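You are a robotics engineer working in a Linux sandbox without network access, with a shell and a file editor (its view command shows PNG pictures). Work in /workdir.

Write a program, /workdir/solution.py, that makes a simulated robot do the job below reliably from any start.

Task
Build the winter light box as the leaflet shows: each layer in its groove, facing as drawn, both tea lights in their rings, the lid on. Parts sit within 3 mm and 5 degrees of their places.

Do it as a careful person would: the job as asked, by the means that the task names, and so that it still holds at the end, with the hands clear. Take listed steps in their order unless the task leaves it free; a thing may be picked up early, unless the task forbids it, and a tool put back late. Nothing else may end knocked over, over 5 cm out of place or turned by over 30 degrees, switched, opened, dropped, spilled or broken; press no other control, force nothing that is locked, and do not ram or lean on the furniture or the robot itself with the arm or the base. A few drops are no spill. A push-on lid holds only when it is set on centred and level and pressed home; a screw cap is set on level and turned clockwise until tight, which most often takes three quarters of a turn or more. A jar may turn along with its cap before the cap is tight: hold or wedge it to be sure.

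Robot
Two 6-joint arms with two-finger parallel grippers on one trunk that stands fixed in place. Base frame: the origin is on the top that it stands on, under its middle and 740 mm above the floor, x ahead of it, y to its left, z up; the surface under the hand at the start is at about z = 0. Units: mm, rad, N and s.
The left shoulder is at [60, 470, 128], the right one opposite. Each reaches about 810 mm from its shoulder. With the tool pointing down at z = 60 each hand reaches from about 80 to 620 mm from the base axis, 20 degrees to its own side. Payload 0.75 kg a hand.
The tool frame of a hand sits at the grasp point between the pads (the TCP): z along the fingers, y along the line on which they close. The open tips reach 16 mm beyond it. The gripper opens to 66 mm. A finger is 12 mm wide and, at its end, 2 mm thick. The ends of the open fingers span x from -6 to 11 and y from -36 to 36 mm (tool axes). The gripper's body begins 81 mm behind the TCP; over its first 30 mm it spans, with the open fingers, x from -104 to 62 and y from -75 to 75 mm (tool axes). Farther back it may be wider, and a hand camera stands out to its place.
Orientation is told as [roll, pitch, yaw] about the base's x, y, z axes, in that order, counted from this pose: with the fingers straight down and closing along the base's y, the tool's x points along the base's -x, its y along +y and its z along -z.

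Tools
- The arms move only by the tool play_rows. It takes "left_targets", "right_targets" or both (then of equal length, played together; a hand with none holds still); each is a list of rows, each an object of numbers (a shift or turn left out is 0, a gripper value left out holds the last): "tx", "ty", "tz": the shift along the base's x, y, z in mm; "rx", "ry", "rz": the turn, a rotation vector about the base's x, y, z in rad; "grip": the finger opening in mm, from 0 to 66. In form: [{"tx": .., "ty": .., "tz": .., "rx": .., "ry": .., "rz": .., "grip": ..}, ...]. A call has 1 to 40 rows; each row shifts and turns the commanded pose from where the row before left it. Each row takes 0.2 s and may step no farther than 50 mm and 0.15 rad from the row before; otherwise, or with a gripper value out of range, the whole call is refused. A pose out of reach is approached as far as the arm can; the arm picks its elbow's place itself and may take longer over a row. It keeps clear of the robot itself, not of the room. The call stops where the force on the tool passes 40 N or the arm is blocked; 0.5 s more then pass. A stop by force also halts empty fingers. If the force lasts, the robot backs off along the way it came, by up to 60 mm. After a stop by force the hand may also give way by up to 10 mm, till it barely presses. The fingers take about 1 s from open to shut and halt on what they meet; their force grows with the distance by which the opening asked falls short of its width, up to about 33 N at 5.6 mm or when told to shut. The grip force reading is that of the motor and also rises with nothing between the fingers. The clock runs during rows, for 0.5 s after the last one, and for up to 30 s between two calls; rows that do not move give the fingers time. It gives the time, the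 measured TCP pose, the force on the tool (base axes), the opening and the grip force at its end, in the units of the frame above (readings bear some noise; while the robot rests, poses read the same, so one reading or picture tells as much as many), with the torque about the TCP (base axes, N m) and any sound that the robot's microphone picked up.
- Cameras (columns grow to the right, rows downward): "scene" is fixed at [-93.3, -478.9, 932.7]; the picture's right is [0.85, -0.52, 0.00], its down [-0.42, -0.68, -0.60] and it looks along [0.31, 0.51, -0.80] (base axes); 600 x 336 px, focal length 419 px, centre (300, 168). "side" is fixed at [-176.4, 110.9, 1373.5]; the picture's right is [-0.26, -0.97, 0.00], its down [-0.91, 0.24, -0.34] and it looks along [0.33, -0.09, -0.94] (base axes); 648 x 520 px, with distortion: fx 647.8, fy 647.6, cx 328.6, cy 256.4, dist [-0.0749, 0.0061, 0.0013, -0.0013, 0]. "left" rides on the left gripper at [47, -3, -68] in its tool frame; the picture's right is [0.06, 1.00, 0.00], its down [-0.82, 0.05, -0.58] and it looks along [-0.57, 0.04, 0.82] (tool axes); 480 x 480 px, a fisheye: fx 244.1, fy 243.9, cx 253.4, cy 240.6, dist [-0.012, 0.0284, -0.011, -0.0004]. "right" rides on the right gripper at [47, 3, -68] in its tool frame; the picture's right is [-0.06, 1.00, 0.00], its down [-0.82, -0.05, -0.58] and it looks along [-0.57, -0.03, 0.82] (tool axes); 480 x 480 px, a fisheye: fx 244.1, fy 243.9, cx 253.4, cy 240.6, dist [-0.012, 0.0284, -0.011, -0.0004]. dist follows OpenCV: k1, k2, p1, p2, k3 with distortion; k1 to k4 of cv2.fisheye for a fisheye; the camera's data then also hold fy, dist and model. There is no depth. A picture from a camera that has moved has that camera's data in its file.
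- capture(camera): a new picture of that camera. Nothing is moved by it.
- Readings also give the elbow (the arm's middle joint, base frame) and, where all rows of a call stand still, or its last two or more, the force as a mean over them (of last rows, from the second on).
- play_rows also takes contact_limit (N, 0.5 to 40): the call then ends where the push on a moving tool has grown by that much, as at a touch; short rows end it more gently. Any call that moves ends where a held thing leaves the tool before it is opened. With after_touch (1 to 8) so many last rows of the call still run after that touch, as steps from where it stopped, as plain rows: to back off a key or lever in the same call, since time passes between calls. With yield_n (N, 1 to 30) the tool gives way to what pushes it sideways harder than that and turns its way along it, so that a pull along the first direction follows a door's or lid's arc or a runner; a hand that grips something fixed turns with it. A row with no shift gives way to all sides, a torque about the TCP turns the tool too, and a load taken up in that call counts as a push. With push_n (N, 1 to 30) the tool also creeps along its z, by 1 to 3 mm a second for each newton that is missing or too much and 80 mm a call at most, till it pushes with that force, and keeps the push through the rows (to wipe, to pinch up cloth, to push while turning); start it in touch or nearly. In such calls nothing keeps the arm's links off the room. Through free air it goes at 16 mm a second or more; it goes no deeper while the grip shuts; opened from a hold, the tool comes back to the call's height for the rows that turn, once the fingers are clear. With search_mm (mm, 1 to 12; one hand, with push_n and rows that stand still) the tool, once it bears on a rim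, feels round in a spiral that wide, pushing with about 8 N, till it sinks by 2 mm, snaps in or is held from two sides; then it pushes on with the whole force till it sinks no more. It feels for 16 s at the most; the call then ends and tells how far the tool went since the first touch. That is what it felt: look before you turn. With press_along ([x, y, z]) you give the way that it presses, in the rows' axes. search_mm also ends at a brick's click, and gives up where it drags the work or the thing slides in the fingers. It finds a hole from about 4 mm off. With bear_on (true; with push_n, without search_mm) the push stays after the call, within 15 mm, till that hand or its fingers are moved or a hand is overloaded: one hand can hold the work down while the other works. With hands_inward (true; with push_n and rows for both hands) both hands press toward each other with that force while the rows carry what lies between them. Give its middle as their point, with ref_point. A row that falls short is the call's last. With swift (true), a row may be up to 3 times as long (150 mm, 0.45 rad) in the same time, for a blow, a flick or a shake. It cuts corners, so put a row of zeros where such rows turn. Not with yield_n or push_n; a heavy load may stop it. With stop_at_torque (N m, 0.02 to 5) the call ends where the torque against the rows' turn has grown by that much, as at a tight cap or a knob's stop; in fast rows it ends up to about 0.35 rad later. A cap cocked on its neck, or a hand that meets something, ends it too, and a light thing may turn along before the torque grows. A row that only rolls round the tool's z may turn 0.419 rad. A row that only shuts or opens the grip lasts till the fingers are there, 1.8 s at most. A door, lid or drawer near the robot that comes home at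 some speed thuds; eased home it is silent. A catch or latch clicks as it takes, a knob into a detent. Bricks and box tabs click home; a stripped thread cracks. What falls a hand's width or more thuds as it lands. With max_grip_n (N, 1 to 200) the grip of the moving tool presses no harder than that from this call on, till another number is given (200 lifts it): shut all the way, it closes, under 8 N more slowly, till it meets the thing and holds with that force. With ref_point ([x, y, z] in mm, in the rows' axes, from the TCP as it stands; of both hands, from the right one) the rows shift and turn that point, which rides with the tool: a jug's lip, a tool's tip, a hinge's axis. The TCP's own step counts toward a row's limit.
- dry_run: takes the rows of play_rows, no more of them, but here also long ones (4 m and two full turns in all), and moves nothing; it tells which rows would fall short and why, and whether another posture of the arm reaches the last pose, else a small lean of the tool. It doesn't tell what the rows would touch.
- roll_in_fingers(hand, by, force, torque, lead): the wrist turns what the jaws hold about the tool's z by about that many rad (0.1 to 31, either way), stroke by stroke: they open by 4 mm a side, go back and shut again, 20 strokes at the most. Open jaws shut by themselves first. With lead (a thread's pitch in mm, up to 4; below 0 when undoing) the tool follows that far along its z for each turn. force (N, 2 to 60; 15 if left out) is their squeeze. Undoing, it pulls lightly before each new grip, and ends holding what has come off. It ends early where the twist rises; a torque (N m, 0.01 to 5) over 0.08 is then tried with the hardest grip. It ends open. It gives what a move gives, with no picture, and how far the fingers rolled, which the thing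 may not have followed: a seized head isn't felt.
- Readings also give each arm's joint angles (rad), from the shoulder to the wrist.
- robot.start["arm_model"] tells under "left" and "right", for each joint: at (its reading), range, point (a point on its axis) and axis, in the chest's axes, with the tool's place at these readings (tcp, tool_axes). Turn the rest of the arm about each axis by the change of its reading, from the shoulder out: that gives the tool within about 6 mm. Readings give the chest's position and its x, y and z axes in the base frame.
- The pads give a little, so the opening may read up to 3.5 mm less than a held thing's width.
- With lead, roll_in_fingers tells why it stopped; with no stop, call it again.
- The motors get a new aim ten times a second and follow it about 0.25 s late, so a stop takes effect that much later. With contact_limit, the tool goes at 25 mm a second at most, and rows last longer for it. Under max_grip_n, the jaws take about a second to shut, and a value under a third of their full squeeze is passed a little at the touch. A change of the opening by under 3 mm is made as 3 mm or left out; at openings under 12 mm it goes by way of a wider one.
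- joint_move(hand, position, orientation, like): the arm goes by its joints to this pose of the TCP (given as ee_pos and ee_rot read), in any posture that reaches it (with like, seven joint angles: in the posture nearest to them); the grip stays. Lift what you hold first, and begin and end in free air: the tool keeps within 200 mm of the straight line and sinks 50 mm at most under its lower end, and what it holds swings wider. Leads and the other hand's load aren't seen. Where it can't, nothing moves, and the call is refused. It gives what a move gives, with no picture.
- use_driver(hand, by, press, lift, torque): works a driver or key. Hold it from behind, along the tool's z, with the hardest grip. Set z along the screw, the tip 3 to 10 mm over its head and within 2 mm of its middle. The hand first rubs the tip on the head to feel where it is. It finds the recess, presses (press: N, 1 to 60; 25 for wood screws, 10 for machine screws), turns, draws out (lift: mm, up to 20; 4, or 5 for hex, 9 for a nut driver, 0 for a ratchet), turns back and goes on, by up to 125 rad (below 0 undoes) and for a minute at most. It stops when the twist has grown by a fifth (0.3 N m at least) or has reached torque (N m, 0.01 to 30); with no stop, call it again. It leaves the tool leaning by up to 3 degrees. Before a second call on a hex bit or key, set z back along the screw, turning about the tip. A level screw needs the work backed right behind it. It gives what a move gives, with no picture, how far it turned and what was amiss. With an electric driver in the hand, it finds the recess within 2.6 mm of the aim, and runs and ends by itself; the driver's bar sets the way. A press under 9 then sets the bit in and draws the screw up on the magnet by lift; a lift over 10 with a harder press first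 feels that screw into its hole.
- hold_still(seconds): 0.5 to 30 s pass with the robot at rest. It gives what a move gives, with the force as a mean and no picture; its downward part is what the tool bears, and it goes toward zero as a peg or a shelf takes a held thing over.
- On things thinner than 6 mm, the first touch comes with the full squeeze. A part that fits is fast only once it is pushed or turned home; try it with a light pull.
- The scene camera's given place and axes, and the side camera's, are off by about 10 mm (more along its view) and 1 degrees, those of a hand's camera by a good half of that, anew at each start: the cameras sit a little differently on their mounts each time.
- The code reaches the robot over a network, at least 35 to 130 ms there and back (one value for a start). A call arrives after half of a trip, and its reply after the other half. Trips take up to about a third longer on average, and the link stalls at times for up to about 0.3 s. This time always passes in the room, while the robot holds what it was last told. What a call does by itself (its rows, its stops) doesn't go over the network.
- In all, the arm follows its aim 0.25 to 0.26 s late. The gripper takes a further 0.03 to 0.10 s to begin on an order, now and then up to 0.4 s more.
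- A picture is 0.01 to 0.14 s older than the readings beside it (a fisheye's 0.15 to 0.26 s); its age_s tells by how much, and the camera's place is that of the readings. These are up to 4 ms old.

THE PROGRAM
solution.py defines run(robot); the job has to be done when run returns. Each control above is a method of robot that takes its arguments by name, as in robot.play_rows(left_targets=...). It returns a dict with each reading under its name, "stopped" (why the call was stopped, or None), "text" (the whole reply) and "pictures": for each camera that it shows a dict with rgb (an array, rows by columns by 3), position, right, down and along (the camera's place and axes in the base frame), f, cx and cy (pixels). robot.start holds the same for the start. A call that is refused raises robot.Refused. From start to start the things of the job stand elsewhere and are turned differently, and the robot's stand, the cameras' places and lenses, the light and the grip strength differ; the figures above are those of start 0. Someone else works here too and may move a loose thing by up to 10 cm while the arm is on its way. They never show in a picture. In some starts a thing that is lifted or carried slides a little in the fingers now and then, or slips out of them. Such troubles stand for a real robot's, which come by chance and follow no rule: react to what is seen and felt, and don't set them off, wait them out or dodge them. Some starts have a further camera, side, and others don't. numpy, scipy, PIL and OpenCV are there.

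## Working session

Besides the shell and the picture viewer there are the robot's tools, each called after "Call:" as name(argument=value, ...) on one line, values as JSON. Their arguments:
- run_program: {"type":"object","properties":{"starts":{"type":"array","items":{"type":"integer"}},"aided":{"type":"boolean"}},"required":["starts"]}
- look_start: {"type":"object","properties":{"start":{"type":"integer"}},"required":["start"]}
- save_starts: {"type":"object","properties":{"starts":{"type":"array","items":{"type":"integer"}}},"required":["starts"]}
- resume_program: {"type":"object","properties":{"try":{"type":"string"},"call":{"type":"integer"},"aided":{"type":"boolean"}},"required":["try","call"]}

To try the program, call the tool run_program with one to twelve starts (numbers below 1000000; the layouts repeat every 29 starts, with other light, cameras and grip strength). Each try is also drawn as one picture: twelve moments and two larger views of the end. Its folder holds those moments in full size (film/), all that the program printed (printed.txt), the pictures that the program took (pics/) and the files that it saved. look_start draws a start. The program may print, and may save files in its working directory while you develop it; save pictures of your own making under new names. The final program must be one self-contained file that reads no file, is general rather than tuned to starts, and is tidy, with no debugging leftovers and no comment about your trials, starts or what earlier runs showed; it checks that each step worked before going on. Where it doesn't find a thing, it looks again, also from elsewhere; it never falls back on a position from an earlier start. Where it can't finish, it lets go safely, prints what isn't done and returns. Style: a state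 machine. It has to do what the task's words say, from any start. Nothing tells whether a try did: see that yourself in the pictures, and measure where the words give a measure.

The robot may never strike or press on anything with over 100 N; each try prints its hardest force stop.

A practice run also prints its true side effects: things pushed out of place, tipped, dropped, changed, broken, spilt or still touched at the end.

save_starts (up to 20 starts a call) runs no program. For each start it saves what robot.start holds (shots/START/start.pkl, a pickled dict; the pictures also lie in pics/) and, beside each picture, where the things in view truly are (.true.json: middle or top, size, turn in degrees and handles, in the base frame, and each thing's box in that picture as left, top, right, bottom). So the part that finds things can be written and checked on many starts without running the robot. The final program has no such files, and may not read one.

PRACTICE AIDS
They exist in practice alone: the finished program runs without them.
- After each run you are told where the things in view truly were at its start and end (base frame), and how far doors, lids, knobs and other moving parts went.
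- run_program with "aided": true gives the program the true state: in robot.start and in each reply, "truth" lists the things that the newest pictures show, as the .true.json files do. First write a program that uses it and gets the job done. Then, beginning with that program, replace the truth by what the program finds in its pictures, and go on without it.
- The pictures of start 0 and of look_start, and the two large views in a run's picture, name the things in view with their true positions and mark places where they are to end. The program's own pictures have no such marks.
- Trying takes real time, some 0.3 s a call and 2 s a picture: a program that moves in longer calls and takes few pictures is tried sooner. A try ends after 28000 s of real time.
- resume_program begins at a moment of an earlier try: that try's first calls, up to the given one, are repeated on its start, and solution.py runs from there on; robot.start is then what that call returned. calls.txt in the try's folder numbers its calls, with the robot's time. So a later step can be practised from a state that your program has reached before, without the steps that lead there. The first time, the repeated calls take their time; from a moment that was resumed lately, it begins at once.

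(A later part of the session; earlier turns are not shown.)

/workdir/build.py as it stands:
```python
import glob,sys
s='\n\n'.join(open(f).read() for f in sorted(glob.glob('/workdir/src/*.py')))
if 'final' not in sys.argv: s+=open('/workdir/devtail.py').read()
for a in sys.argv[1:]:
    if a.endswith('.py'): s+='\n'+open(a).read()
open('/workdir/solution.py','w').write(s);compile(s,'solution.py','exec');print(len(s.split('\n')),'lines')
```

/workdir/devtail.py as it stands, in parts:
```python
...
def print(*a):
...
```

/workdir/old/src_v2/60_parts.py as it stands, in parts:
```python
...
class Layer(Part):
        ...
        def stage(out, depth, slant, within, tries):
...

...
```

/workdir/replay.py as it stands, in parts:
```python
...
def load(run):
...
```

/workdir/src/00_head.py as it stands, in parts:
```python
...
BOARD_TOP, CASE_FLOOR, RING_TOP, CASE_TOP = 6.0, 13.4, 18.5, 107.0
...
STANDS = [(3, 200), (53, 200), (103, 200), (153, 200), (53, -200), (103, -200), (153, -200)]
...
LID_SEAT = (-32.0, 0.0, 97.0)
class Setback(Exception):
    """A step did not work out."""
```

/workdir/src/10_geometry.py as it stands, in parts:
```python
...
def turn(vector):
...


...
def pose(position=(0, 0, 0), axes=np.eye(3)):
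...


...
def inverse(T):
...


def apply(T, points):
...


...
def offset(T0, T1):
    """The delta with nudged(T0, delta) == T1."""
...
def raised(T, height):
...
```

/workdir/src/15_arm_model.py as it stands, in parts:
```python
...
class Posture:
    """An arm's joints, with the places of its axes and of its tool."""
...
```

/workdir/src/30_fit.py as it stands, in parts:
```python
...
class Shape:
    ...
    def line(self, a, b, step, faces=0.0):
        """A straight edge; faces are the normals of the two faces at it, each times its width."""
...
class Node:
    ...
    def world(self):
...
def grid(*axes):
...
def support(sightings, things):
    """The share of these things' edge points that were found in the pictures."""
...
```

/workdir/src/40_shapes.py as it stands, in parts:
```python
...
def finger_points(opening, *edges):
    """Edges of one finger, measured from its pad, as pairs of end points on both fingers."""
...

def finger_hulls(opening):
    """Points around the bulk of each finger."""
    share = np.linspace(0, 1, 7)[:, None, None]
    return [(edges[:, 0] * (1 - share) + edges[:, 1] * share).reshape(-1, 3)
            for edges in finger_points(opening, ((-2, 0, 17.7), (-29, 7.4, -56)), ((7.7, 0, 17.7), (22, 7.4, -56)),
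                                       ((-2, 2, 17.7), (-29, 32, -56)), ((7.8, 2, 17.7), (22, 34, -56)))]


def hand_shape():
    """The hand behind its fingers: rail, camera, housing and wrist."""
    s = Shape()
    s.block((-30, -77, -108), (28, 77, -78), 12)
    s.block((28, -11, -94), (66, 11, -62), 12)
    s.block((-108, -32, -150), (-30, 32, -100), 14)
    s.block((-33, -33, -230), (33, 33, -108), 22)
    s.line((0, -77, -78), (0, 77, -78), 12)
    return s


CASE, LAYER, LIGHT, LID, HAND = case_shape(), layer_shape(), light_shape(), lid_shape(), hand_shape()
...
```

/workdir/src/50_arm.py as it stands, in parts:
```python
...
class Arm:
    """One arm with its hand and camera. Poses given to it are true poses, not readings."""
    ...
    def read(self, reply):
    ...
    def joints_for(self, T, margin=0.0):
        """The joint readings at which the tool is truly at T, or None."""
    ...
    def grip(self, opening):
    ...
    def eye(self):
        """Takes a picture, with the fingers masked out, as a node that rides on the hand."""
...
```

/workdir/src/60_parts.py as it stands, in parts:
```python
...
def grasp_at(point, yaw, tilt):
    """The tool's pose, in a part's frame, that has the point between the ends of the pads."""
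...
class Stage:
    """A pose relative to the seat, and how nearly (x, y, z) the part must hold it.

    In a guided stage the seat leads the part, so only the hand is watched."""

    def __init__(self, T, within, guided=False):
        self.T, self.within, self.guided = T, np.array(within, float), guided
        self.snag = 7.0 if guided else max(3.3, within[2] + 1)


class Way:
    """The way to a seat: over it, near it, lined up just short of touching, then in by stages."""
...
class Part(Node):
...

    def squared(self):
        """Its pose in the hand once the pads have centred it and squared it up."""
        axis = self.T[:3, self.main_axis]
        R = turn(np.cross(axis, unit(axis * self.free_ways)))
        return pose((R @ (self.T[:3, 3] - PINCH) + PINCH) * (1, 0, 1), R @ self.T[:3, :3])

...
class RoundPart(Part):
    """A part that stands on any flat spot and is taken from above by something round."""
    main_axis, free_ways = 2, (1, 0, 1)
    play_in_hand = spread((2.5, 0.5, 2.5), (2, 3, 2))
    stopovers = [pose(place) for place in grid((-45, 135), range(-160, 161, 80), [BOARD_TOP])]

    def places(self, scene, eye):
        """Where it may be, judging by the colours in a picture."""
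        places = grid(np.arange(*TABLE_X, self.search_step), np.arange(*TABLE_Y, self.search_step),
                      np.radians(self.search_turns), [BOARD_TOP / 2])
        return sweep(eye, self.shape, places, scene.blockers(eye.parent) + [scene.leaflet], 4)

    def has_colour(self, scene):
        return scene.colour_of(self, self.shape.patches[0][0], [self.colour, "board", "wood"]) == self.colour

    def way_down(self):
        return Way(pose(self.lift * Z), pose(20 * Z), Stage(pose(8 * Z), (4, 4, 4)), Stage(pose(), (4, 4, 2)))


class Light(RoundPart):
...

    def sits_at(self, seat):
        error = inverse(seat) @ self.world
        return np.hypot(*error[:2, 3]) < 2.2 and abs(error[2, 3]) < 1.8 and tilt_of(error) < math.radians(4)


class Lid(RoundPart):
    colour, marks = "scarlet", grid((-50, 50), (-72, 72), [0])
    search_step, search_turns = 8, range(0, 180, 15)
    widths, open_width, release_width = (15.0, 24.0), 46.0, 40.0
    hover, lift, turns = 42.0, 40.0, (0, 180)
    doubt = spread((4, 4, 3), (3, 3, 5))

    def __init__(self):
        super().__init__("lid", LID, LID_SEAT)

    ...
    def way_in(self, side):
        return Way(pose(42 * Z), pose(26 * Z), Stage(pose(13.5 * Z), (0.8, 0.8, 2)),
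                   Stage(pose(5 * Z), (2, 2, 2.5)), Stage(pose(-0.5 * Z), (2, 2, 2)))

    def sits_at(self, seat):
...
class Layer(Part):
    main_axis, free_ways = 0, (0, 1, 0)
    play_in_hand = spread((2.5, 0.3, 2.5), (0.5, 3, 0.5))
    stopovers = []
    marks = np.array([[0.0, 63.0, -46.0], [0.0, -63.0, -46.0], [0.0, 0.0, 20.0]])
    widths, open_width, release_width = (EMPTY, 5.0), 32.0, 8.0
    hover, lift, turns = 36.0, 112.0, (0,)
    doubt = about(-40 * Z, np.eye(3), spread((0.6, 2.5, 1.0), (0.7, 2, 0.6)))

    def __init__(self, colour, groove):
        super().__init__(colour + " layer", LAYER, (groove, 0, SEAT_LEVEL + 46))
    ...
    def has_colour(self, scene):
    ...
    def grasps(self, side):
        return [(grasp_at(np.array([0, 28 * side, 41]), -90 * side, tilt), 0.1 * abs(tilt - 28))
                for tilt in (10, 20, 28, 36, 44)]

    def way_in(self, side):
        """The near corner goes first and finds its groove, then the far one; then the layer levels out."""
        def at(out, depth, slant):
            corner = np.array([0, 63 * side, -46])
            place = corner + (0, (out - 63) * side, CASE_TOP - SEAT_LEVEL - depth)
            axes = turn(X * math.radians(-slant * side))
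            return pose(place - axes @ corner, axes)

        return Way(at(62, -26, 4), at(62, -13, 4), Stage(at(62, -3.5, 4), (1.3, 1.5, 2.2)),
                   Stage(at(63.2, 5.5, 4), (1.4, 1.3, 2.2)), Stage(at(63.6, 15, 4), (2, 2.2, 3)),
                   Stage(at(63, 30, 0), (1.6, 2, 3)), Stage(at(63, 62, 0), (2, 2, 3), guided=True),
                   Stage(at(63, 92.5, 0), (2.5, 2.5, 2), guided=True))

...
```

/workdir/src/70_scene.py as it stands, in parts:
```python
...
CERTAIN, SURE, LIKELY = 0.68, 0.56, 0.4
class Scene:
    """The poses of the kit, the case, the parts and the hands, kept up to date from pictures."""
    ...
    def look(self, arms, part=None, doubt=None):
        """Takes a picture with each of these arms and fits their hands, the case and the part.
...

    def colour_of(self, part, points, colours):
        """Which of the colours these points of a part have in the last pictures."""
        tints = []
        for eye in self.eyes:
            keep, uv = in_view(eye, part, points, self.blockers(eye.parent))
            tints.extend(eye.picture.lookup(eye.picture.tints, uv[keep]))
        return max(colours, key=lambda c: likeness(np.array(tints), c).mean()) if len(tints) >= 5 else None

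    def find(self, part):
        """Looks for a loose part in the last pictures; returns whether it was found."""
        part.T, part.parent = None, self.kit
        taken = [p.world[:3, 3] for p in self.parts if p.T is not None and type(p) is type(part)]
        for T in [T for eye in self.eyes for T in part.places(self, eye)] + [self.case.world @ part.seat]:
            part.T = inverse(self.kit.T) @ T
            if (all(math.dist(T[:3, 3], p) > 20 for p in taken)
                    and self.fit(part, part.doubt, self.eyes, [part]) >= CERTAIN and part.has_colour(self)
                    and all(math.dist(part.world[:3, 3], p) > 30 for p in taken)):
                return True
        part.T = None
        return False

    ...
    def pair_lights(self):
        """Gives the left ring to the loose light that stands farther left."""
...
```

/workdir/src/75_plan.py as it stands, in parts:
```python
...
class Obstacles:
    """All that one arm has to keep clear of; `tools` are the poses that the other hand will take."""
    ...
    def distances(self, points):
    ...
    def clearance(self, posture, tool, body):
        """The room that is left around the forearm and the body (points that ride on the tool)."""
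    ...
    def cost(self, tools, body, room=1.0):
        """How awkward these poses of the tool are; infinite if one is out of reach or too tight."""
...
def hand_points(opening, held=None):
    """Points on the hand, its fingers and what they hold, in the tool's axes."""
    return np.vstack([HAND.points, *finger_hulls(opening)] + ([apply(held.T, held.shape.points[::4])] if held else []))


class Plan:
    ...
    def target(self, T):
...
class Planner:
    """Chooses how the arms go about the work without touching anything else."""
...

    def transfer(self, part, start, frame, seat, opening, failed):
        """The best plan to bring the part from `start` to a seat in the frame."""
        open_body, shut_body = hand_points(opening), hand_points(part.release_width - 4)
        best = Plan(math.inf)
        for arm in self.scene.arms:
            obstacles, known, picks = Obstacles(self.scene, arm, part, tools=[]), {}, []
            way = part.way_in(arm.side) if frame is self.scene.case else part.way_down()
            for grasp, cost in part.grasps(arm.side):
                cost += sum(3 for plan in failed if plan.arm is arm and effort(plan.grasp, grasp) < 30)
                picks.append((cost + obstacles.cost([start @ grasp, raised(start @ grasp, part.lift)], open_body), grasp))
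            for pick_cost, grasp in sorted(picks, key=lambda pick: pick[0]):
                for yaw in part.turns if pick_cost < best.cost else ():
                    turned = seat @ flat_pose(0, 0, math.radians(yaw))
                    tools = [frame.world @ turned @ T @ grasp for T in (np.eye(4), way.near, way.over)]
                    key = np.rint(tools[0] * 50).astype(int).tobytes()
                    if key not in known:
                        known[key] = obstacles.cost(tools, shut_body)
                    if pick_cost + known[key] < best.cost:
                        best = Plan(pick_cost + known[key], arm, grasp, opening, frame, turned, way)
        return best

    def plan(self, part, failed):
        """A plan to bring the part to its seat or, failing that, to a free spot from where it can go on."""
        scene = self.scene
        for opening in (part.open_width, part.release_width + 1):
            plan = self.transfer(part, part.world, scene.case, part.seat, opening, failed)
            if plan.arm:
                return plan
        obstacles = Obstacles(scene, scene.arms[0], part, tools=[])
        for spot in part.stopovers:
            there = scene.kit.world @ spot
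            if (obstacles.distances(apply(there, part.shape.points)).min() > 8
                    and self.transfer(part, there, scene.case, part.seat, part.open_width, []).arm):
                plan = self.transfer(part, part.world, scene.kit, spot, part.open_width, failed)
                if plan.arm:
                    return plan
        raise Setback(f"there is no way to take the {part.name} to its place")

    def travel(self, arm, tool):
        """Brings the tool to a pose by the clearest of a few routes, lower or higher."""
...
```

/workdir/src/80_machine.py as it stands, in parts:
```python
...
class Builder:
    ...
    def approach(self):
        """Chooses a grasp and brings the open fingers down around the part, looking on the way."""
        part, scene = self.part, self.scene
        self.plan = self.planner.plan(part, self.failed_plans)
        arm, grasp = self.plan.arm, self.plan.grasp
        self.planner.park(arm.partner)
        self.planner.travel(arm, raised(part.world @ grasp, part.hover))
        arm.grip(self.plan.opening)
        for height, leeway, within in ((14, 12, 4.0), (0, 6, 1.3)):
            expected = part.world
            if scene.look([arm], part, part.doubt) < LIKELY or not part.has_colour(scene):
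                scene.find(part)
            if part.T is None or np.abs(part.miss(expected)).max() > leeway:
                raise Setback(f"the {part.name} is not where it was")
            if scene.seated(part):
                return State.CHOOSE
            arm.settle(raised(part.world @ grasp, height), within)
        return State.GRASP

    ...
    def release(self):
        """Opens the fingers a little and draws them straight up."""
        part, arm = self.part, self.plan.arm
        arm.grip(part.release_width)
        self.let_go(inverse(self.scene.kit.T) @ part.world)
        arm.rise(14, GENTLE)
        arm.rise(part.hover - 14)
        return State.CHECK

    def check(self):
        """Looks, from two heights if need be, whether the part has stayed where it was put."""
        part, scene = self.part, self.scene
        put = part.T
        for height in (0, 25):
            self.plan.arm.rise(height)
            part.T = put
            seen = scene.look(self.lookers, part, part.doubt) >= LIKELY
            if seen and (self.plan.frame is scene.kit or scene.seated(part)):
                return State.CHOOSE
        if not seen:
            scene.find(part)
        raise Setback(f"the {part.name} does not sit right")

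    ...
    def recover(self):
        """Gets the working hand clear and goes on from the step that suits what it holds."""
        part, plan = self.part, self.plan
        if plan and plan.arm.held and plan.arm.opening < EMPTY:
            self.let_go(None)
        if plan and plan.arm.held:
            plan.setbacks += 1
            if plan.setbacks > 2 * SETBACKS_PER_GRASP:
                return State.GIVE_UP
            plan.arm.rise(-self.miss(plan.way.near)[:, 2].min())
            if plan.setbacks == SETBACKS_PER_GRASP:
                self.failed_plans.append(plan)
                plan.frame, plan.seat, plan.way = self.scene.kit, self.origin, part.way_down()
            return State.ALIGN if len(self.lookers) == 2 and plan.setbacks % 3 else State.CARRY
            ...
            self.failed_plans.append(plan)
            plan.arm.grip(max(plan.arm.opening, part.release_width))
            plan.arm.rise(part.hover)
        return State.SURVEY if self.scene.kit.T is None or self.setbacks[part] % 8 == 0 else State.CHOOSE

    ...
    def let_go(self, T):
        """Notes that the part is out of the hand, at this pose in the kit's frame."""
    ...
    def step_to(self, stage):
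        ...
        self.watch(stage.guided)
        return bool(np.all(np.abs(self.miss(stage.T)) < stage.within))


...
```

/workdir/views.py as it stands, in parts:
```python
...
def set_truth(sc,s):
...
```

```bash
cd /workdir && cp -r src old/src_v3 && python - <<'EOF'
import re
def sub(f,a,b,n=1):
    s=open(f).read(); assert s.count(a)>=1,(f,a); assert n!=1 or s.count(a)==1,(f,a,s.count(a)); open(f,'w').write(s.replace(a,b))

# ---- shapes: denser fingers, rail's underside
sub('src/40_shapes.py','''def finger_hulls(opening):
    """Points around the bulk of each finger."""
    share = np.linspace(0, 1, 7)[:, None, None]
    return [(edges[:, 0] * (1 - share) + edges[:, 1] * share).reshape(-1, 3)
            for edges in finger_points(opening, ((-2, 0, 17.7), (-29, 7.4, -56)), ((7.7, 0, 17.7), (22, 7.4, -56)),
                                       ((-2, 2, 17.7), (-29, 32, -56)), ((7.8, 2, 17.7), (22, 34, -56)))]
''','''def finger_hulls(opening):
    """Points on the back and the sides of each finger, which tapers from its root to its tip."""
    tip, root = np.array([[-2, 0, 17.7], [7.8, 2, 17.7]]), np.array([[-36, 9.5, -78], [26, 42, -78]])
    points = []
    for share in np.linspace(0, 1, 13):
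        low, high = tip + share * (root - tip)
        across, through = (np.linspace(low[i], high[i], 2 + int((high[i] - low[i]) / 10)) for i in (0, 1))
        points += [grid(across, high[1:2], high[2:]), grid(across[[0, -1]], through[:-1], high[2:])]
    return finger_points(opening, *np.vstack(points))
''')
sub('src/40_shapes.py','''    s.line((0, -77, -78), (0, 77, -78), 12)
''','''    for x in (-15, 0, 14):
        s.line((x, -77, -78), (x, 77, -78), 12)
''')

# ---- planner
sub('src/75_plan.py','''    """Points on the hand, its fingers and what they hold, in the tool's axes."""
    return np.vstack([HAND.points, *finger_hulls(opening)] + ([apply(held.T, held.shape.points[::4])] if held else []))
''','''    """Points on the hand, on its fingers, and between them or on what they hold, in the tool's axes."""
    between = grid((-2, 7.8), np.linspace(-opening / 2, opening / 2, 2 + int(opening / 2.5)), [17.7])
    return np.vstack([HAND.points, *finger_hulls(opening), apply(held.T, held.shape.points[::4]) if held else between])
''')
sub('src/75_plan.py','''    def transfer(self, part, start, frame, seat, opening, failed):
        """The best plan to bring the part from `start` to a seat in the frame."""
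''','''    def transfer(self, part, start, frame, seat, tight, failed):
        """The best plan to bring the part from `start` to a seat in the frame; a tight one asks for less room."""
        opening, room = (part.release_width + 1, 1.0) if tight else (part.open_width, part.room)
''')
sub('src/75_plan.py','''obstacles.cost([start @ grasp, raised(start @ grasp, part.lift)], open_body), grasp))''','''obstacles.cost([start @ grasp, raised(start @ grasp, part.lift)], open_body, room / 2), grasp))''')
sub('src/75_plan.py','''known[key] = obstacles.cost(tools, shut_body)''','''known[key] = obstacles.cost(tools, shut_body, room)''')
s=open('src/75_plan.py').read()
a=s.index("        for opening in (part.open_width, part.release_width + 1):"); b=s.index('        raise Setback(f"there is no way to take')
s=s[:a]+'''        obstacles = Obstacles(scene, scene.arms[0], part, tools=[])
        spots = [spot for spot in part.stopovers
                 if obstacles.distances(apply(scene.kit.T @ spot, part.shape.points)).min() > 8]
        for tight in (False, True):
            plan = self.transfer(part, part.world, scene.case, part.seat, tight, failed)
            for spot in spots:
                if not plan.arm and self.transfer(part, scene.kit.T @ spot, scene.case, part.seat, False, []).arm:
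                    plan = self.transfer(part, part.world, scene.kit, spot, tight, failed)
            if plan.arm:
                return plan
'''+s[b:]
open('src/75_plan.py','w').write(s)

# ---- parts
sub('src/60_parts.py','''    """A pose relative to the seat, and how nearly (x, y, z) the part must hold it.

    In a guided stage the seat leads the part, so only the hand is watched."""

    def __init__(self, T, within, guided=False):
        self.T, self.within, self.guided = T, np.array(within, float), guided
        self.snag = 7.0 if guided else max(3.3, within[2] + 1)
''','''    """A pose relative to the seat, and by how much the part may lie beside it (x, y) or above it (z).

    In a guided stage the seat leads the part, so only the hand is watched."""

    def __init__(self, T, within, guided=False):
        self.T, self.within, self.guided = T, np.array(within, float), guided
        self.snag = 7.0 if guided else max(3.3, within[2] + 1)

    def allows(self, miss):
        return bool(np.all(miss < self.within) and np.all(-miss < self.within * (1, 1, 2)))
''')
sub('src/60_parts.py','''    main_axis, free_ways = 2, (1, 0, 1)
''','''    main_axis, free_ways, room = 2, (1, 0, 1), 7.0
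''')
sub('src/60_parts.py','''    main_axis, free_ways = 0, (0, 1, 0)
''','''    main_axis, free_ways, room = 0, (0, 1, 0), 1.0
''')
sub('src/60_parts.py','''        return Way(pose(42 * Z), pose(26 * Z), Stage(pose(13.5 * Z), (0.8, 0.8, 2)),
                   Stage(pose(5 * Z), (2, 2, 2.5)), Stage(pose(-0.5 * Z), (2, 2, 2)))
''','''        """One corner of the rim goes over the case first and is drawn against it; then the lid levels out."""
        def at(out, depth, slant):
            corner = np.array([48.8, 70.8, 0])
            axes = turn(np.radians([-2.8, 4.1, 0]) * slant)
            return pose(corner + (out, out, CASE_TOP - LID_SEAT[2] - depth) - axes @ corner, axes)

        return Way(at(1.5, -32, 1), at(1.5, -16, 1), Stage(at(1.7, -3.5, 1), (1.5, 1.5, 2.5)),
                   Stage(at(1.7, 5, 1), (2.5, 2.5, 1.8)), Stage(at(-1.3, 5, 1), (1.4, 1.4, 2)),
                   Stage(at(-1.3, 6, 0), (2, 2, 2.5)), Stage(pose(-0.5 * Z), (2, 2, 2)))
''')
sub('src/60_parts.py','''np.array([0, 28 * side, 41])''','''np.array([0, 14 * side, 41])''')
sub('src/60_parts.py','''Stage(at(63.6, 15, 4), (2, 2.2, 3)),
                   Stage(at(63, 30, 0), (1.6, 2, 3))''','''Stage(at(63.6, 15, 3), (2, 2.2, 2.5)),
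                   Stage(at(63, 30, 0), (1.6, 2, 3))''')
sub('src/60_parts.py','''    def sits_at(self, seat):
        return np.abs(self.miss(seat)).max() < 2.5
''','''    def sits_at(self, seat):
        """The grooves leave it no way to lie lower than its seat, and little to lie to one side."""
        miss = self.miss(seat)
        return np.abs(miss[:, 0]).max() < 2.5 and np.abs(miss[:, 1]).max() < 5 and miss[:, 2].max() < 2.5

    def come_to_rest(self):
        """A stand holds the layer upright; returns whether it is in one."""
        for x, y in STANDS:
            upright = pose((x, self.T[1, 3], BOARD_TOP + 46))
            if abs(self.T[1, 3] - y) < 30 and np.abs(offset(upright, self.T) / (6, 1, 4, 0.1, 0.15, 0.1)).max() < 1:
                self.T = upright
                return True
        return False
''')
sub('src/60_parts.py','''    def squared(self):''','''    def come_to_rest(self):
        """Takes the pose that a holder gives it, and returns whether it is in one."""
        return False

    def squared(self):''')

# ---- scene
sub('src/70_scene.py','''                    and all(math.dist(part.world[:3, 3], p) > 30 for p in taken)):
                return True
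''','''                    and all(math.dist(part.world[:3, 3], p) > 30 for p in taken)):
                part.come_to_rest()
                return True
''')
sub('src/70_scene.py','''    def colour_of(self, part, points, colours):''','''    def look_at(self, arms, part):
        """Looks at a loose part; returns whether it is still about where it was."""
        if part.come_to_rest():
            self.look(arms)
        else:
            self.look(arms, part, part.doubt)
        return support(self.seen, [part]) >= LIKELY

    def colour_of(self, part, points, colours):''')

# ---- machine
sub('src/80_machine.py','''if scene.look([arm], part, part.doubt) < LIKELY or not part.has_colour(scene):''','''if not scene.look_at([arm], part) or not part.has_colour(scene):''')
sub('src/80_machine.py','''        self.let_go(inverse(self.scene.kit.T) @ part.world)
''','''        self.let_go(inverse(self.scene.kit.T) @ self.plan.target(np.eye(4)))
''')
sub('src/80_machine.py','''            seen = scene.look(self.lookers, part, part.doubt) >= LIKELY
''','''            seen = scene.look_at(self.lookers, part)
''')
sub('src/80_machine.py','''            plan.arm.grip(max(plan.arm.opening, part.release_width))
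''','''            if plan.arm.opening < part.release_width - 1:
                plan.arm.grip(plan.opening)
''')
sub('src/80_machine.py','''        return bool(np.all(np.abs(self.miss(stage.T)) < stage.within))''','''        return stage.allows(self.miss(stage.T))''')
EOF
python build.py && cat > t12.py <<'EOF'
"""offline plan feasibility over the layouts"""
from views import *
class Stub:
    def __init__(s,start): s.start=start
def scene(s):
    st=pickle.load(open(f'shots/{s}/start.pkl','rb'))
    arms=[Arm(Stub(st),n) for n in ('left','right')];arms[0].partner,arms[1].partner=arms[1],arms[0]
    sc=Scene(arms);set_truth(sc,s);sc.pair_lights();return sc
if __name__=='__main__':
  for s in range(int(sys.argv[1]),int(sys.argv[2])):
    sc=scene(s);pl=Planner(sc);out='%2d case %s '%(s,sc.kit.T[:2,3].round());t0=time.time()
    for p in sc.parts:
        try:
            c=pl.plan(p,[])
            ob=Obstacles(sc,c.arm,p,tools=[]);tool=c.target(np.eye(4))@c.grasp
            cl=ob.clearance(Posture(c.arm.side,c.arm.joints_for(tool)),tool,hand_points(p.release_width-4))
            out+=' %s:%s%.0f(%.0f)%s%s'%(p.name[:2],c.arm.name[0],c.cost,cl,'T' if c.opening!=p.open_width else '','R' if c.frame is sc.kit else '')
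        except Setback: out+=' %s:NONE'%p.name[:2]
        p.T,p.parent=p.seat,sc.case
    print(out,'%.0fs'%(time.time()-t0),flush=True)
EOF
cat dev.py | head -20; (python t12.py 0 15 > /tmp/a.txt &  python t12.py 15 29 > /tmp/b.txt; wait; cat /tmp/a.txt /tmp/b.txt)
```

```text
1771 lines
import glob,pickle,sys,time,json
for _f in sorted(glob.glob('/workdir/src/*.py')): exec(compile(open(_f).read(),_f,'exec'))
from mont import mont
np.set_printoptions(precision=2,suppress=True,linewidth=200)
def draw(cam,sights,sc=2,crop=None,gain=1.2):
    im=cv2.resize(np.clip(cam.picture.rgb[:,:,::-1]*gain,0,255).astype(np.uint8),None,fx=sc,fy=sc,interpolation=cv2.INTER_CUBIC)
    for s in sights:
        if s.camera is not cam or not len(s.points): continue
        uv,n,_=s.linearise([])
        hit=getattr(s,'hit',np.ones(len(uv),bool))
        for (u,v),k in zip((uv+.5)*sc-.5,hit): cv2.circle(im,(int(round(u*4)),int(round(v*4))),4,(0,255,0) if k else (255,0,255),-1,cv2.LINE_AA,2)
    if crop: im=im[crop[1]*sc:crop[3]*sc,crop[0]*sc:crop[2]*sc]
    return im
def deg(d): return np.r_[d[:3],np.degrees(d[3:])]
 0 case [225.  30.]  le:l5(8) ri:l6(8) bl:l5(27) pu:r9(4) te:l9(4) gr:r9(4) br:l9(4) wh:l9(4) re:r9(4) li:r4(10) 2s
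 1 case [225.  30.]  le:l5(8) ri:l6(8) bl:l5(27) pu:r9(4) te:l9(4) gr:r9(4) br:l9(4) wh:l9(4) re:r9(4) li:r4(10) 2s
 2 case [225. -20.]  le:l6(8) ri:l8(24)R bl:l5(27) pu:r9(4) te:l9(4) gr:r9(4) br:l9(4) wh:l9(4) re:r9(4) li:r5(10) 3s
 3 case [175. -20.]  le:l6(8) ri:l7(7) bl:l5(27) pu:r9(4) te:l9(4) gr:r9(4) br:l10(4) wh:NONE re:NONE li:r5(11) 2s
 4 case [175.  30.]  le:l6(8) ri:l5(8) bl:l5(27) pu:r9(4) te:l9(4) gr:r9(4) br:l10(4) wh:l13(2) re:NONE li:r5(10) 2s
 5 case [275. -70.]  le:l7(24)R ri:r6(8) bl:l5(27) pu:r9(4) te:l11(4) gr:r9(4) br:l10(4) wh:l10(4) re:r9(4) li:r5(10) 5s
 6 case [325. -20.]  le:l7(8) ri:r5(8) bl:l5(27) pu:r9(4) te:l9(4) gr:r9(4) br:l9(4) wh:l9(4) re:r9(4) li:r5(10) 3s
 7 case [275.  80.]  le:l5(8) ri:l5(8) bl:l5(27) pu:r11(2) te:l9(4) gr:r11(2) br:l9(4) wh:l9(4) re:r10(4) li:l4(10) 3s
 8 case [275. -70.]  le:l7(24)R ri:r10(8) bl:l5(27) pu:r9(4) te:l11(4) gr:r9(4) br:l10(4) wh:l10(4) re:r9(4) li:r4(10) 4s
 9 case [225.  30.]  le:l5(8) ri:l7(8) bl:l5(27) pu:r9(4) te:l9(4) gr:r9(4) br:l9(4) wh:l9(4) re:r9(4) li:r5(10) 2s
10 case [225. -20.]  le:l5(8) ri:l6(7) bl:l5(27) pu:r9(4) te:l9(4) gr:r9(4) br:l9(4) wh:l9(4) re:r9(4) li:r5(10) 2s
11 case [ 275. -120.]  le:l9(24)R ri:r12(24)R bl:l6(27) pu:r9(4) te:l14(2) gr:r9(4) br:l13(2) wh:r12(2) re:r9(4) li:r5(10) 5s
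12 case [175.  30.]  le:l5(8) ri:l5(8) bl:l5(27) pu:r9(4) te:l9(4) gr:r9(4) br:l10(4) wh:l13(2) re:NONE li:r5(10) 2s
13 case [275. -70.]  le:r7(24)R ri:r6(8) bl:l5(27) pu:r9(4) te:l11(4) gr:r9(4) br:l10(4) wh:l10(4) re:r9(4) li:r5(10) 2s
14 case [225. -20.]  le:l5(8) ri:l6(7) bl:l5(27) pu:r9(4) te:l9(4) gr:r9(4) br:l9(4) wh:l9(4) re:r9(4) li:r5(10) 2s
15 case [175. -20.]  le:l7(7) ri:l8(8) bl:l5(27) pu:r9(4) te:l9(4) gr:r9(4) br:l10(4) wh:NONE re:NONE li:r5(10) 2s
16 case [225.  30.]  le:l5(8) ri:l7(7) bl:l5(27) pu:r9(4) te:l9(4) gr:r9(4) br:l9(4) wh:l9(4) re:r9(4) li:r5(10) 2s
17 case [225. -20.]  le:l6(8) ri:l6(7) bl:l5(27) pu:r9(4) te:l9(4) gr:r9(4) br:l9(4) wh:l9(4) re:r9(4) li:r5(10) 2s
18 case [275. -70.]  le:l7(24)R ri:r11(8) bl:l5(27) pu:r9(4) te:l11(4) gr:r9(4) br:l10(4) wh:l10(4) re:r9(4) li:r5(10) 4s
19 case [275.  30.]  le:l5(8) ri:l6(8) bl:l5(27) pu:r9(4) te:l9(4) gr:r9(4) br:l9(4) wh:l9(4) re:r9(4) li:r6(10) 2s
20 case [225. -20.]  le:l5(8) ri:l7(7) bl:l5(27) pu:r9(4) te:l9(4) gr:r9(4) br:l9(4) wh:l9(4) re:r9(4) li:r4(10) 2s
21 case [325.  80.]  le:l5(8) ri:l5(8) bl:l5(27) pu:r13(2) te:l9(4) gr:r12(2) br:l9(4) wh:l9(4) re:r11(2) li:l6(10) 2s
22 case [225. -20.]  le:l6(8) ri:l7(7) bl:l5(27) pu:r9(4) te:l9(4) gr:r9(4) br:l9(4) wh:l9(4) re:r9(4) li:r5(10) 2s
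23 case [325. -20.]  le:l7(8) ri:l11(16)R bl:l5(27) pu:r9(4) te:l9(4) gr:r9(4) br:l9(4) wh:l9(4) re:r9(4) li:r4(10) 4s
24 case [225. -20.]  le:l6(8) ri:l13(8) bl:l5(27) pu:r9(4) te:l9(4) gr:r9(4) br:l9(4) wh:l9(4) re:r9(4) li:r5(10) 2s
25 case [225. -20.]  le:l5(8) ri:l6(7) bl:l5(27) pu:r9(4) te:l9(4) gr:r9(4) br:l9(4) wh:l9(4) re:r9(4) li:r5(10) 2s
26 case [275. -70.]  le:l7(24)R ri:r7(7) bl:l5(27) pu:r9(4) te:l11(4) gr:r9(4) br:l10(4) wh:l10(4) re:r9(4) li:r4(10) 5s
27 case [325. -20.]  le:l7(8) ri:r6(21)R bl:l5(27) pu:r9(4) te:l9(4) gr:r9(4) br:l9(4) wh:l9(4) re:r9(4) li:r5(10) 3s
28 case [325.  30.]  le:l5(8) ri:l7(7) bl:l5(27) pu:r11(4) te:l9(4) gr:r10(4) br:l9(4) wh:l9(4) re:r9(4) li:r5(10) 1s
```

```bash
cd /workdir && python - <<'EOF'
def sub(f,a,b,n=1):
    s=open(f).read(); assert s.count(a)==1,(f,a,s.count(a)); open(f,'w').write(s.replace(a,b))
sub('src/60_parts.py','''        return [(grasp_at(np.array([0, 14 * side, 41]), -90 * side, tilt), 0.1 * abs(tilt - 28))
                for tilt in (10, 20, 28, 36, 44)]''','''        return [(grasp_at(np.array([0, out * side, 41]), -90 * side, tilt), 0.1 * abs(tilt - 28) + 0.12 * out)
                for tilt in (10, 20, 28, 36, 44) for out in (14, 22, 30)]''')
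EOF
python build.py && sed -i "s/out+=' %s:%s%.0f(%.0f)%s%s'%(p.name\[:2\],c.arm.name\[0\],c.cost,cl,/out+=' %s:%s%.0f(%.0f%s)%s%s'%(p.name[:2],c.arm.name[0],c.cost,cl,(',%.0f,%.0f'%(abs(apply(c.grasp,PINCH)[1]),math.degrees(math.acos(-c.grasp[2,2])))) if p in sc.layers else '',/" t12.py && (python t12.py 0 15 > /tmp/a.txt &  python t12.py 15 29 > /tmp/b.txt; wait; cat /tmp/a.txt /tmp/b.txt | sed 's/(4,14,28)//g; s/(27,14,28)//' | awk '!s[$3$4$5]++')
```

```text
1771 lines
 0 case [225.  30.]  le:l5(8) ri:l6(8) bl:l7 pu:r11(4,14,10) te:l11(4,14,10) gr:r10(4,14,10) br:l11(4,14,10) wh:l10(4,14,10) re:r10(4,14,10) li:r4(10) 2s
 2 case [225. -20.]  le:l6(8) ri:l8(24)R bl:l7 pu:r11(4,14,10) te:l11(4,14,10) gr:r11(4,14,10) br:l11(4,14,10) wh:l10(4,14,10) re:r11(4,14,10) li:r5(10) 3s
 3 case [175. -20.]  le:l6(8) ri:l7(7) bl:l6 pu:r11(4,14,10) te:l10(4,14,10) gr:r10(4,14,10) br:l11(4,14,10) wh:NONE re:r15(2,30,20) li:r5(11) 2s
 4 case [175.  30.]  le:l6(8) ri:l5(8) bl:l7 pu:r11(4,14,10) te:l10(4,14,10) gr:r10(4,14,10) br:l11(4,14,10) wh:l13(2,22,20) re:NONE li:r5(10) 2s
 5 case [275. -70.]  le:l7(24)R ri:r6(8) bl:l7 pu:r11(4,14,10) te:l13(4,14,10) gr:r11(4,14,10) br:l12(4,14,10) wh:l11(4,14,10) re:r11(4,14,10) li:r5(10) 5s
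 6 case [325. -20.]  le:l7(8) ri:r5(8) bl:l7 pu:r11(4,14,10) te:l11(4,14,10) gr:r11(4,14,10) br:l11(4,14,10) wh:l11(4,14,10) re:r11(4,14,10) li:r5(10) 2s
 7 case [275.  80.]  le:l5(8) ri:l5(8) bl:l7 pu:r13(2,14,20) te:l11(4,14,10) gr:r13(2,14,20) br:l11(4,14,10) wh:l11(4,14,10) re:r12(4,14,10) li:l4(10) 2s
10 case [225. -20.]  le:l5(8) ri:l6(7) bl:l7 pu:r11(4,14,10) te:l11(4,14,10) gr:r11(4,14,10) br:l11(4,14,10) wh:l10(4,14,10) re:r11(4,14,10) li:r5(10) 3s
11 case [ 275. -120.]  le:l9(24)R ri:r12(24)R bl:l7 pu:r11(4,14,10) te:l15(2,14,20) gr:r11(4,14,10) br:l14(2,14,20) wh:r14(2,14,20) re:r11(4,14,10) li:r5(10) 6s
12 case [175.  30.]  le:l5(8) ri:l5(8) bl:l7 pu:r11(4,14,10) te:l10(4,14,10) gr:r10(4,14,10) br:l11(4,14,10) wh:l13(2,22,20) re:NONE li:r5(10) 2s
13 case [275. -70.]  le:r7(24)R ri:r6(8) bl:l7 pu:r11(4,14,10) te:l13(4,14,10) gr:r11(4,14,10) br:l12(4,14,10) wh:l11(4,14,10) re:r11(4,14,10) li:r5(10) 3s
15 case [175. -20.]  le:l7(7) ri:l8(8) bl:l6 pu:r11(4,14,10) te:l10(4,14,10) gr:r10(4,14,10) br:l11(4,14,10) wh:NONE re:r15(2,30,20) li:r5(10) 2s
19 case [275.  30.]  le:l5(8) ri:l6(8) bl:l7 pu:r11(4,14,10) te:l11(4,14,10) gr:r11(4,14,10) br:l11(4,14,10) wh:l11(4,14,10) re:r11(4,14,10) li:r6(10) 2s
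21 case [325.  80.]  le:l5(8) ri:l5(8) bl:l7 pu:r15(2,14,20) te:l11(4,14,10) gr:r14(2,14,20) br:l11(4,14,10) wh:l11(4,14,10) re:r13(2,14,20) li:l6(10) 2s
28 case [325.  30.]  le:l5(8) ri:l7(7) bl:l7 pu:r12(4,14,10) te:l11(4,14,10) gr:r11(4,14,10) br:l11(4,14,10) wh:l11(4,14,10) re:r11(4,14,10) li:r5(10) 3s
```

```bash
cd /workdir && python - <<'EOF'
def sub(f,a,b,n=1):
    s=open(f).read(); assert s.count(a)==1,(f,a,s.count(a)); open(f,'w').write(s.replace(a,b))
sub('src/60_parts.py','''Stage(at(63, 92.5, 0), (2.5, 2.5, 2), guided=True)''','''Stage(at(63, 90, 0), (2.5, 2.5, 2), guided=True)''')
sub('src/75_plan.py','''for T in (np.eye(4), way.near, way.over)]''','''for T in (way.stages[-1].T, way.near, way.over)]''')
sub('t12.py','''c.target(np.eye(4))''','''c.target(c.way.stages[-1].T)''')
EOF
python build.py && (python t12.py 0 15 > /tmp/a.txt &  python t12.py 15 29 > /tmp/b.txt; wait; cat /tmp/a.txt /tmp/b.txt | sed 's/(4,14,28)//g; s/(27,14,28)//' | awk '!s[$3$4$5]++')
```

```text
1771 lines
 0 case [225.  30.]  le:l5(9) ri:l6(9) bl:l7(29,14,28) pu:r10(4,14,20) te:l10(4,14,20) gr:r9(4,14,20) br:l10(4,14,20) wh:l9(4,14,20) re:r9(4,14,20) li:r5(10) 2s
 2 case [225. -20.]  le:l6(9) ri:l11(7) bl:l7(29,14,28) pu:r10(4,14,20) te:l10(4,14,20) gr:r10(4,14,20) br:l10(4,14,20) wh:l9(4,14,20) re:r10(4,14,20) li:r5(10) 2s
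 3 case [175. -20.]  le:l6(9) ri:l7(7) bl:l6(29,14,28) pu:r10(4,14,20) te:l9(4,14,20) gr:r9(4,14,20) br:l10(4,14,20) wh:r13(3,30,28) re:r11(3,22,28) li:r5(10) 2s
 4 case [175.  30.]  le:l5(9) ri:l5(9) bl:l7(29,14,28) pu:r9(4,14,20) te:l9(4,14,20) gr:r9(4,14,20) br:l10(4,14,20) wh:l9(3,14,28) re:l17(2,22,36) li:r5(10) 2s
 5 case [275. -70.]  le:l7(24)R ri:r6(9) bl:l7(29,14,28) pu:r10(4,14,20) te:l10(4,14,20) gr:r10(4,14,20) br:l10(4,14,20) wh:l9(4,14,20) re:r10(4,14,20) li:r5(10) 6s
 6 case [325. -20.]  le:l7(9) ri:r5(9) bl:l7(29,14,28) pu:r10(4,14,20) te:l10(4,14,20) gr:r10(4,14,20) br:l10(4,14,20) wh:l10(4,14,20) re:r10(4,14,20) li:r5(10) 2s
 7 case [275.  80.]  le:l5(9) ri:l5(9) bl:l7(29,14,28) pu:r10(3,14,28) te:l10(4,14,20) gr:r9(4,14,20) br:l10(4,14,20) wh:l10(4,14,20) re:r9(4,14,20) li:l5(10) 3s
10 case [225. -20.]  le:l5(9) ri:l6(8) bl:l7(29,14,28) pu:r10(4,14,20) te:l10(4,14,20) gr:r10(4,14,20) br:l10(4,14,20) wh:l9(4,14,20) re:r10(4,14,20) li:r5(10) 3s
11 case [ 275. -120.]  le:l9(24)R ri:r12(24)R bl:l7(29,14,28) pu:r10(4,14,20) te:l10(3,14,28) gr:r10(4,14,20) br:l10(3,14,28) wh:l10(3,14,28) re:r10(4,14,20) li:r5(10) 5s
13 case [275. -70.]  le:r7(24)R ri:r6(9) bl:l7(29,14,28) pu:r10(4,14,20) te:l10(4,14,20) gr:r10(4,14,20) br:l10(4,14,20) wh:l9(4,14,20) re:r10(4,14,20) li:r5(10) 3s
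15 case [175. -20.]  le:l7(8) ri:l8(7) bl:l6(29,14,28) pu:r10(4,14,20) te:l9(4,14,20) gr:r9(4,14,20) br:l10(4,14,20) wh:r13(3,30,28) re:r11(3,22,28) li:r5(10) 3s
19 case [275.  30.]  le:l5(9) ri:l6(9) bl:l7(29,14,28) pu:r10(4,14,20) te:l10(4,14,20) gr:r10(4,14,20) br:l10(4,14,20) wh:l10(4,14,20) re:r10(4,14,20) li:r6(10) 3s
21 case [325.  80.]  le:l5(9) ri:l5(9) bl:l7(29,14,28) pu:r10(3,14,28) te:l10(4,14,20) gr:r10(3,14,28) br:l10(4,14,20) wh:l10(4,14,20) re:r10(4,14,20) li:l6(9) 3s
28 case [325.  30.]  le:l5(9) ri:l7(8) bl:l7(29,14,28) pu:r10(4,14,20) te:l10(4,14,20) gr:r10(4,14,20) br:l10(4,14,20) wh:l10(4,14,20) re:r10(4,14,20) li:r5(10) 3s
```

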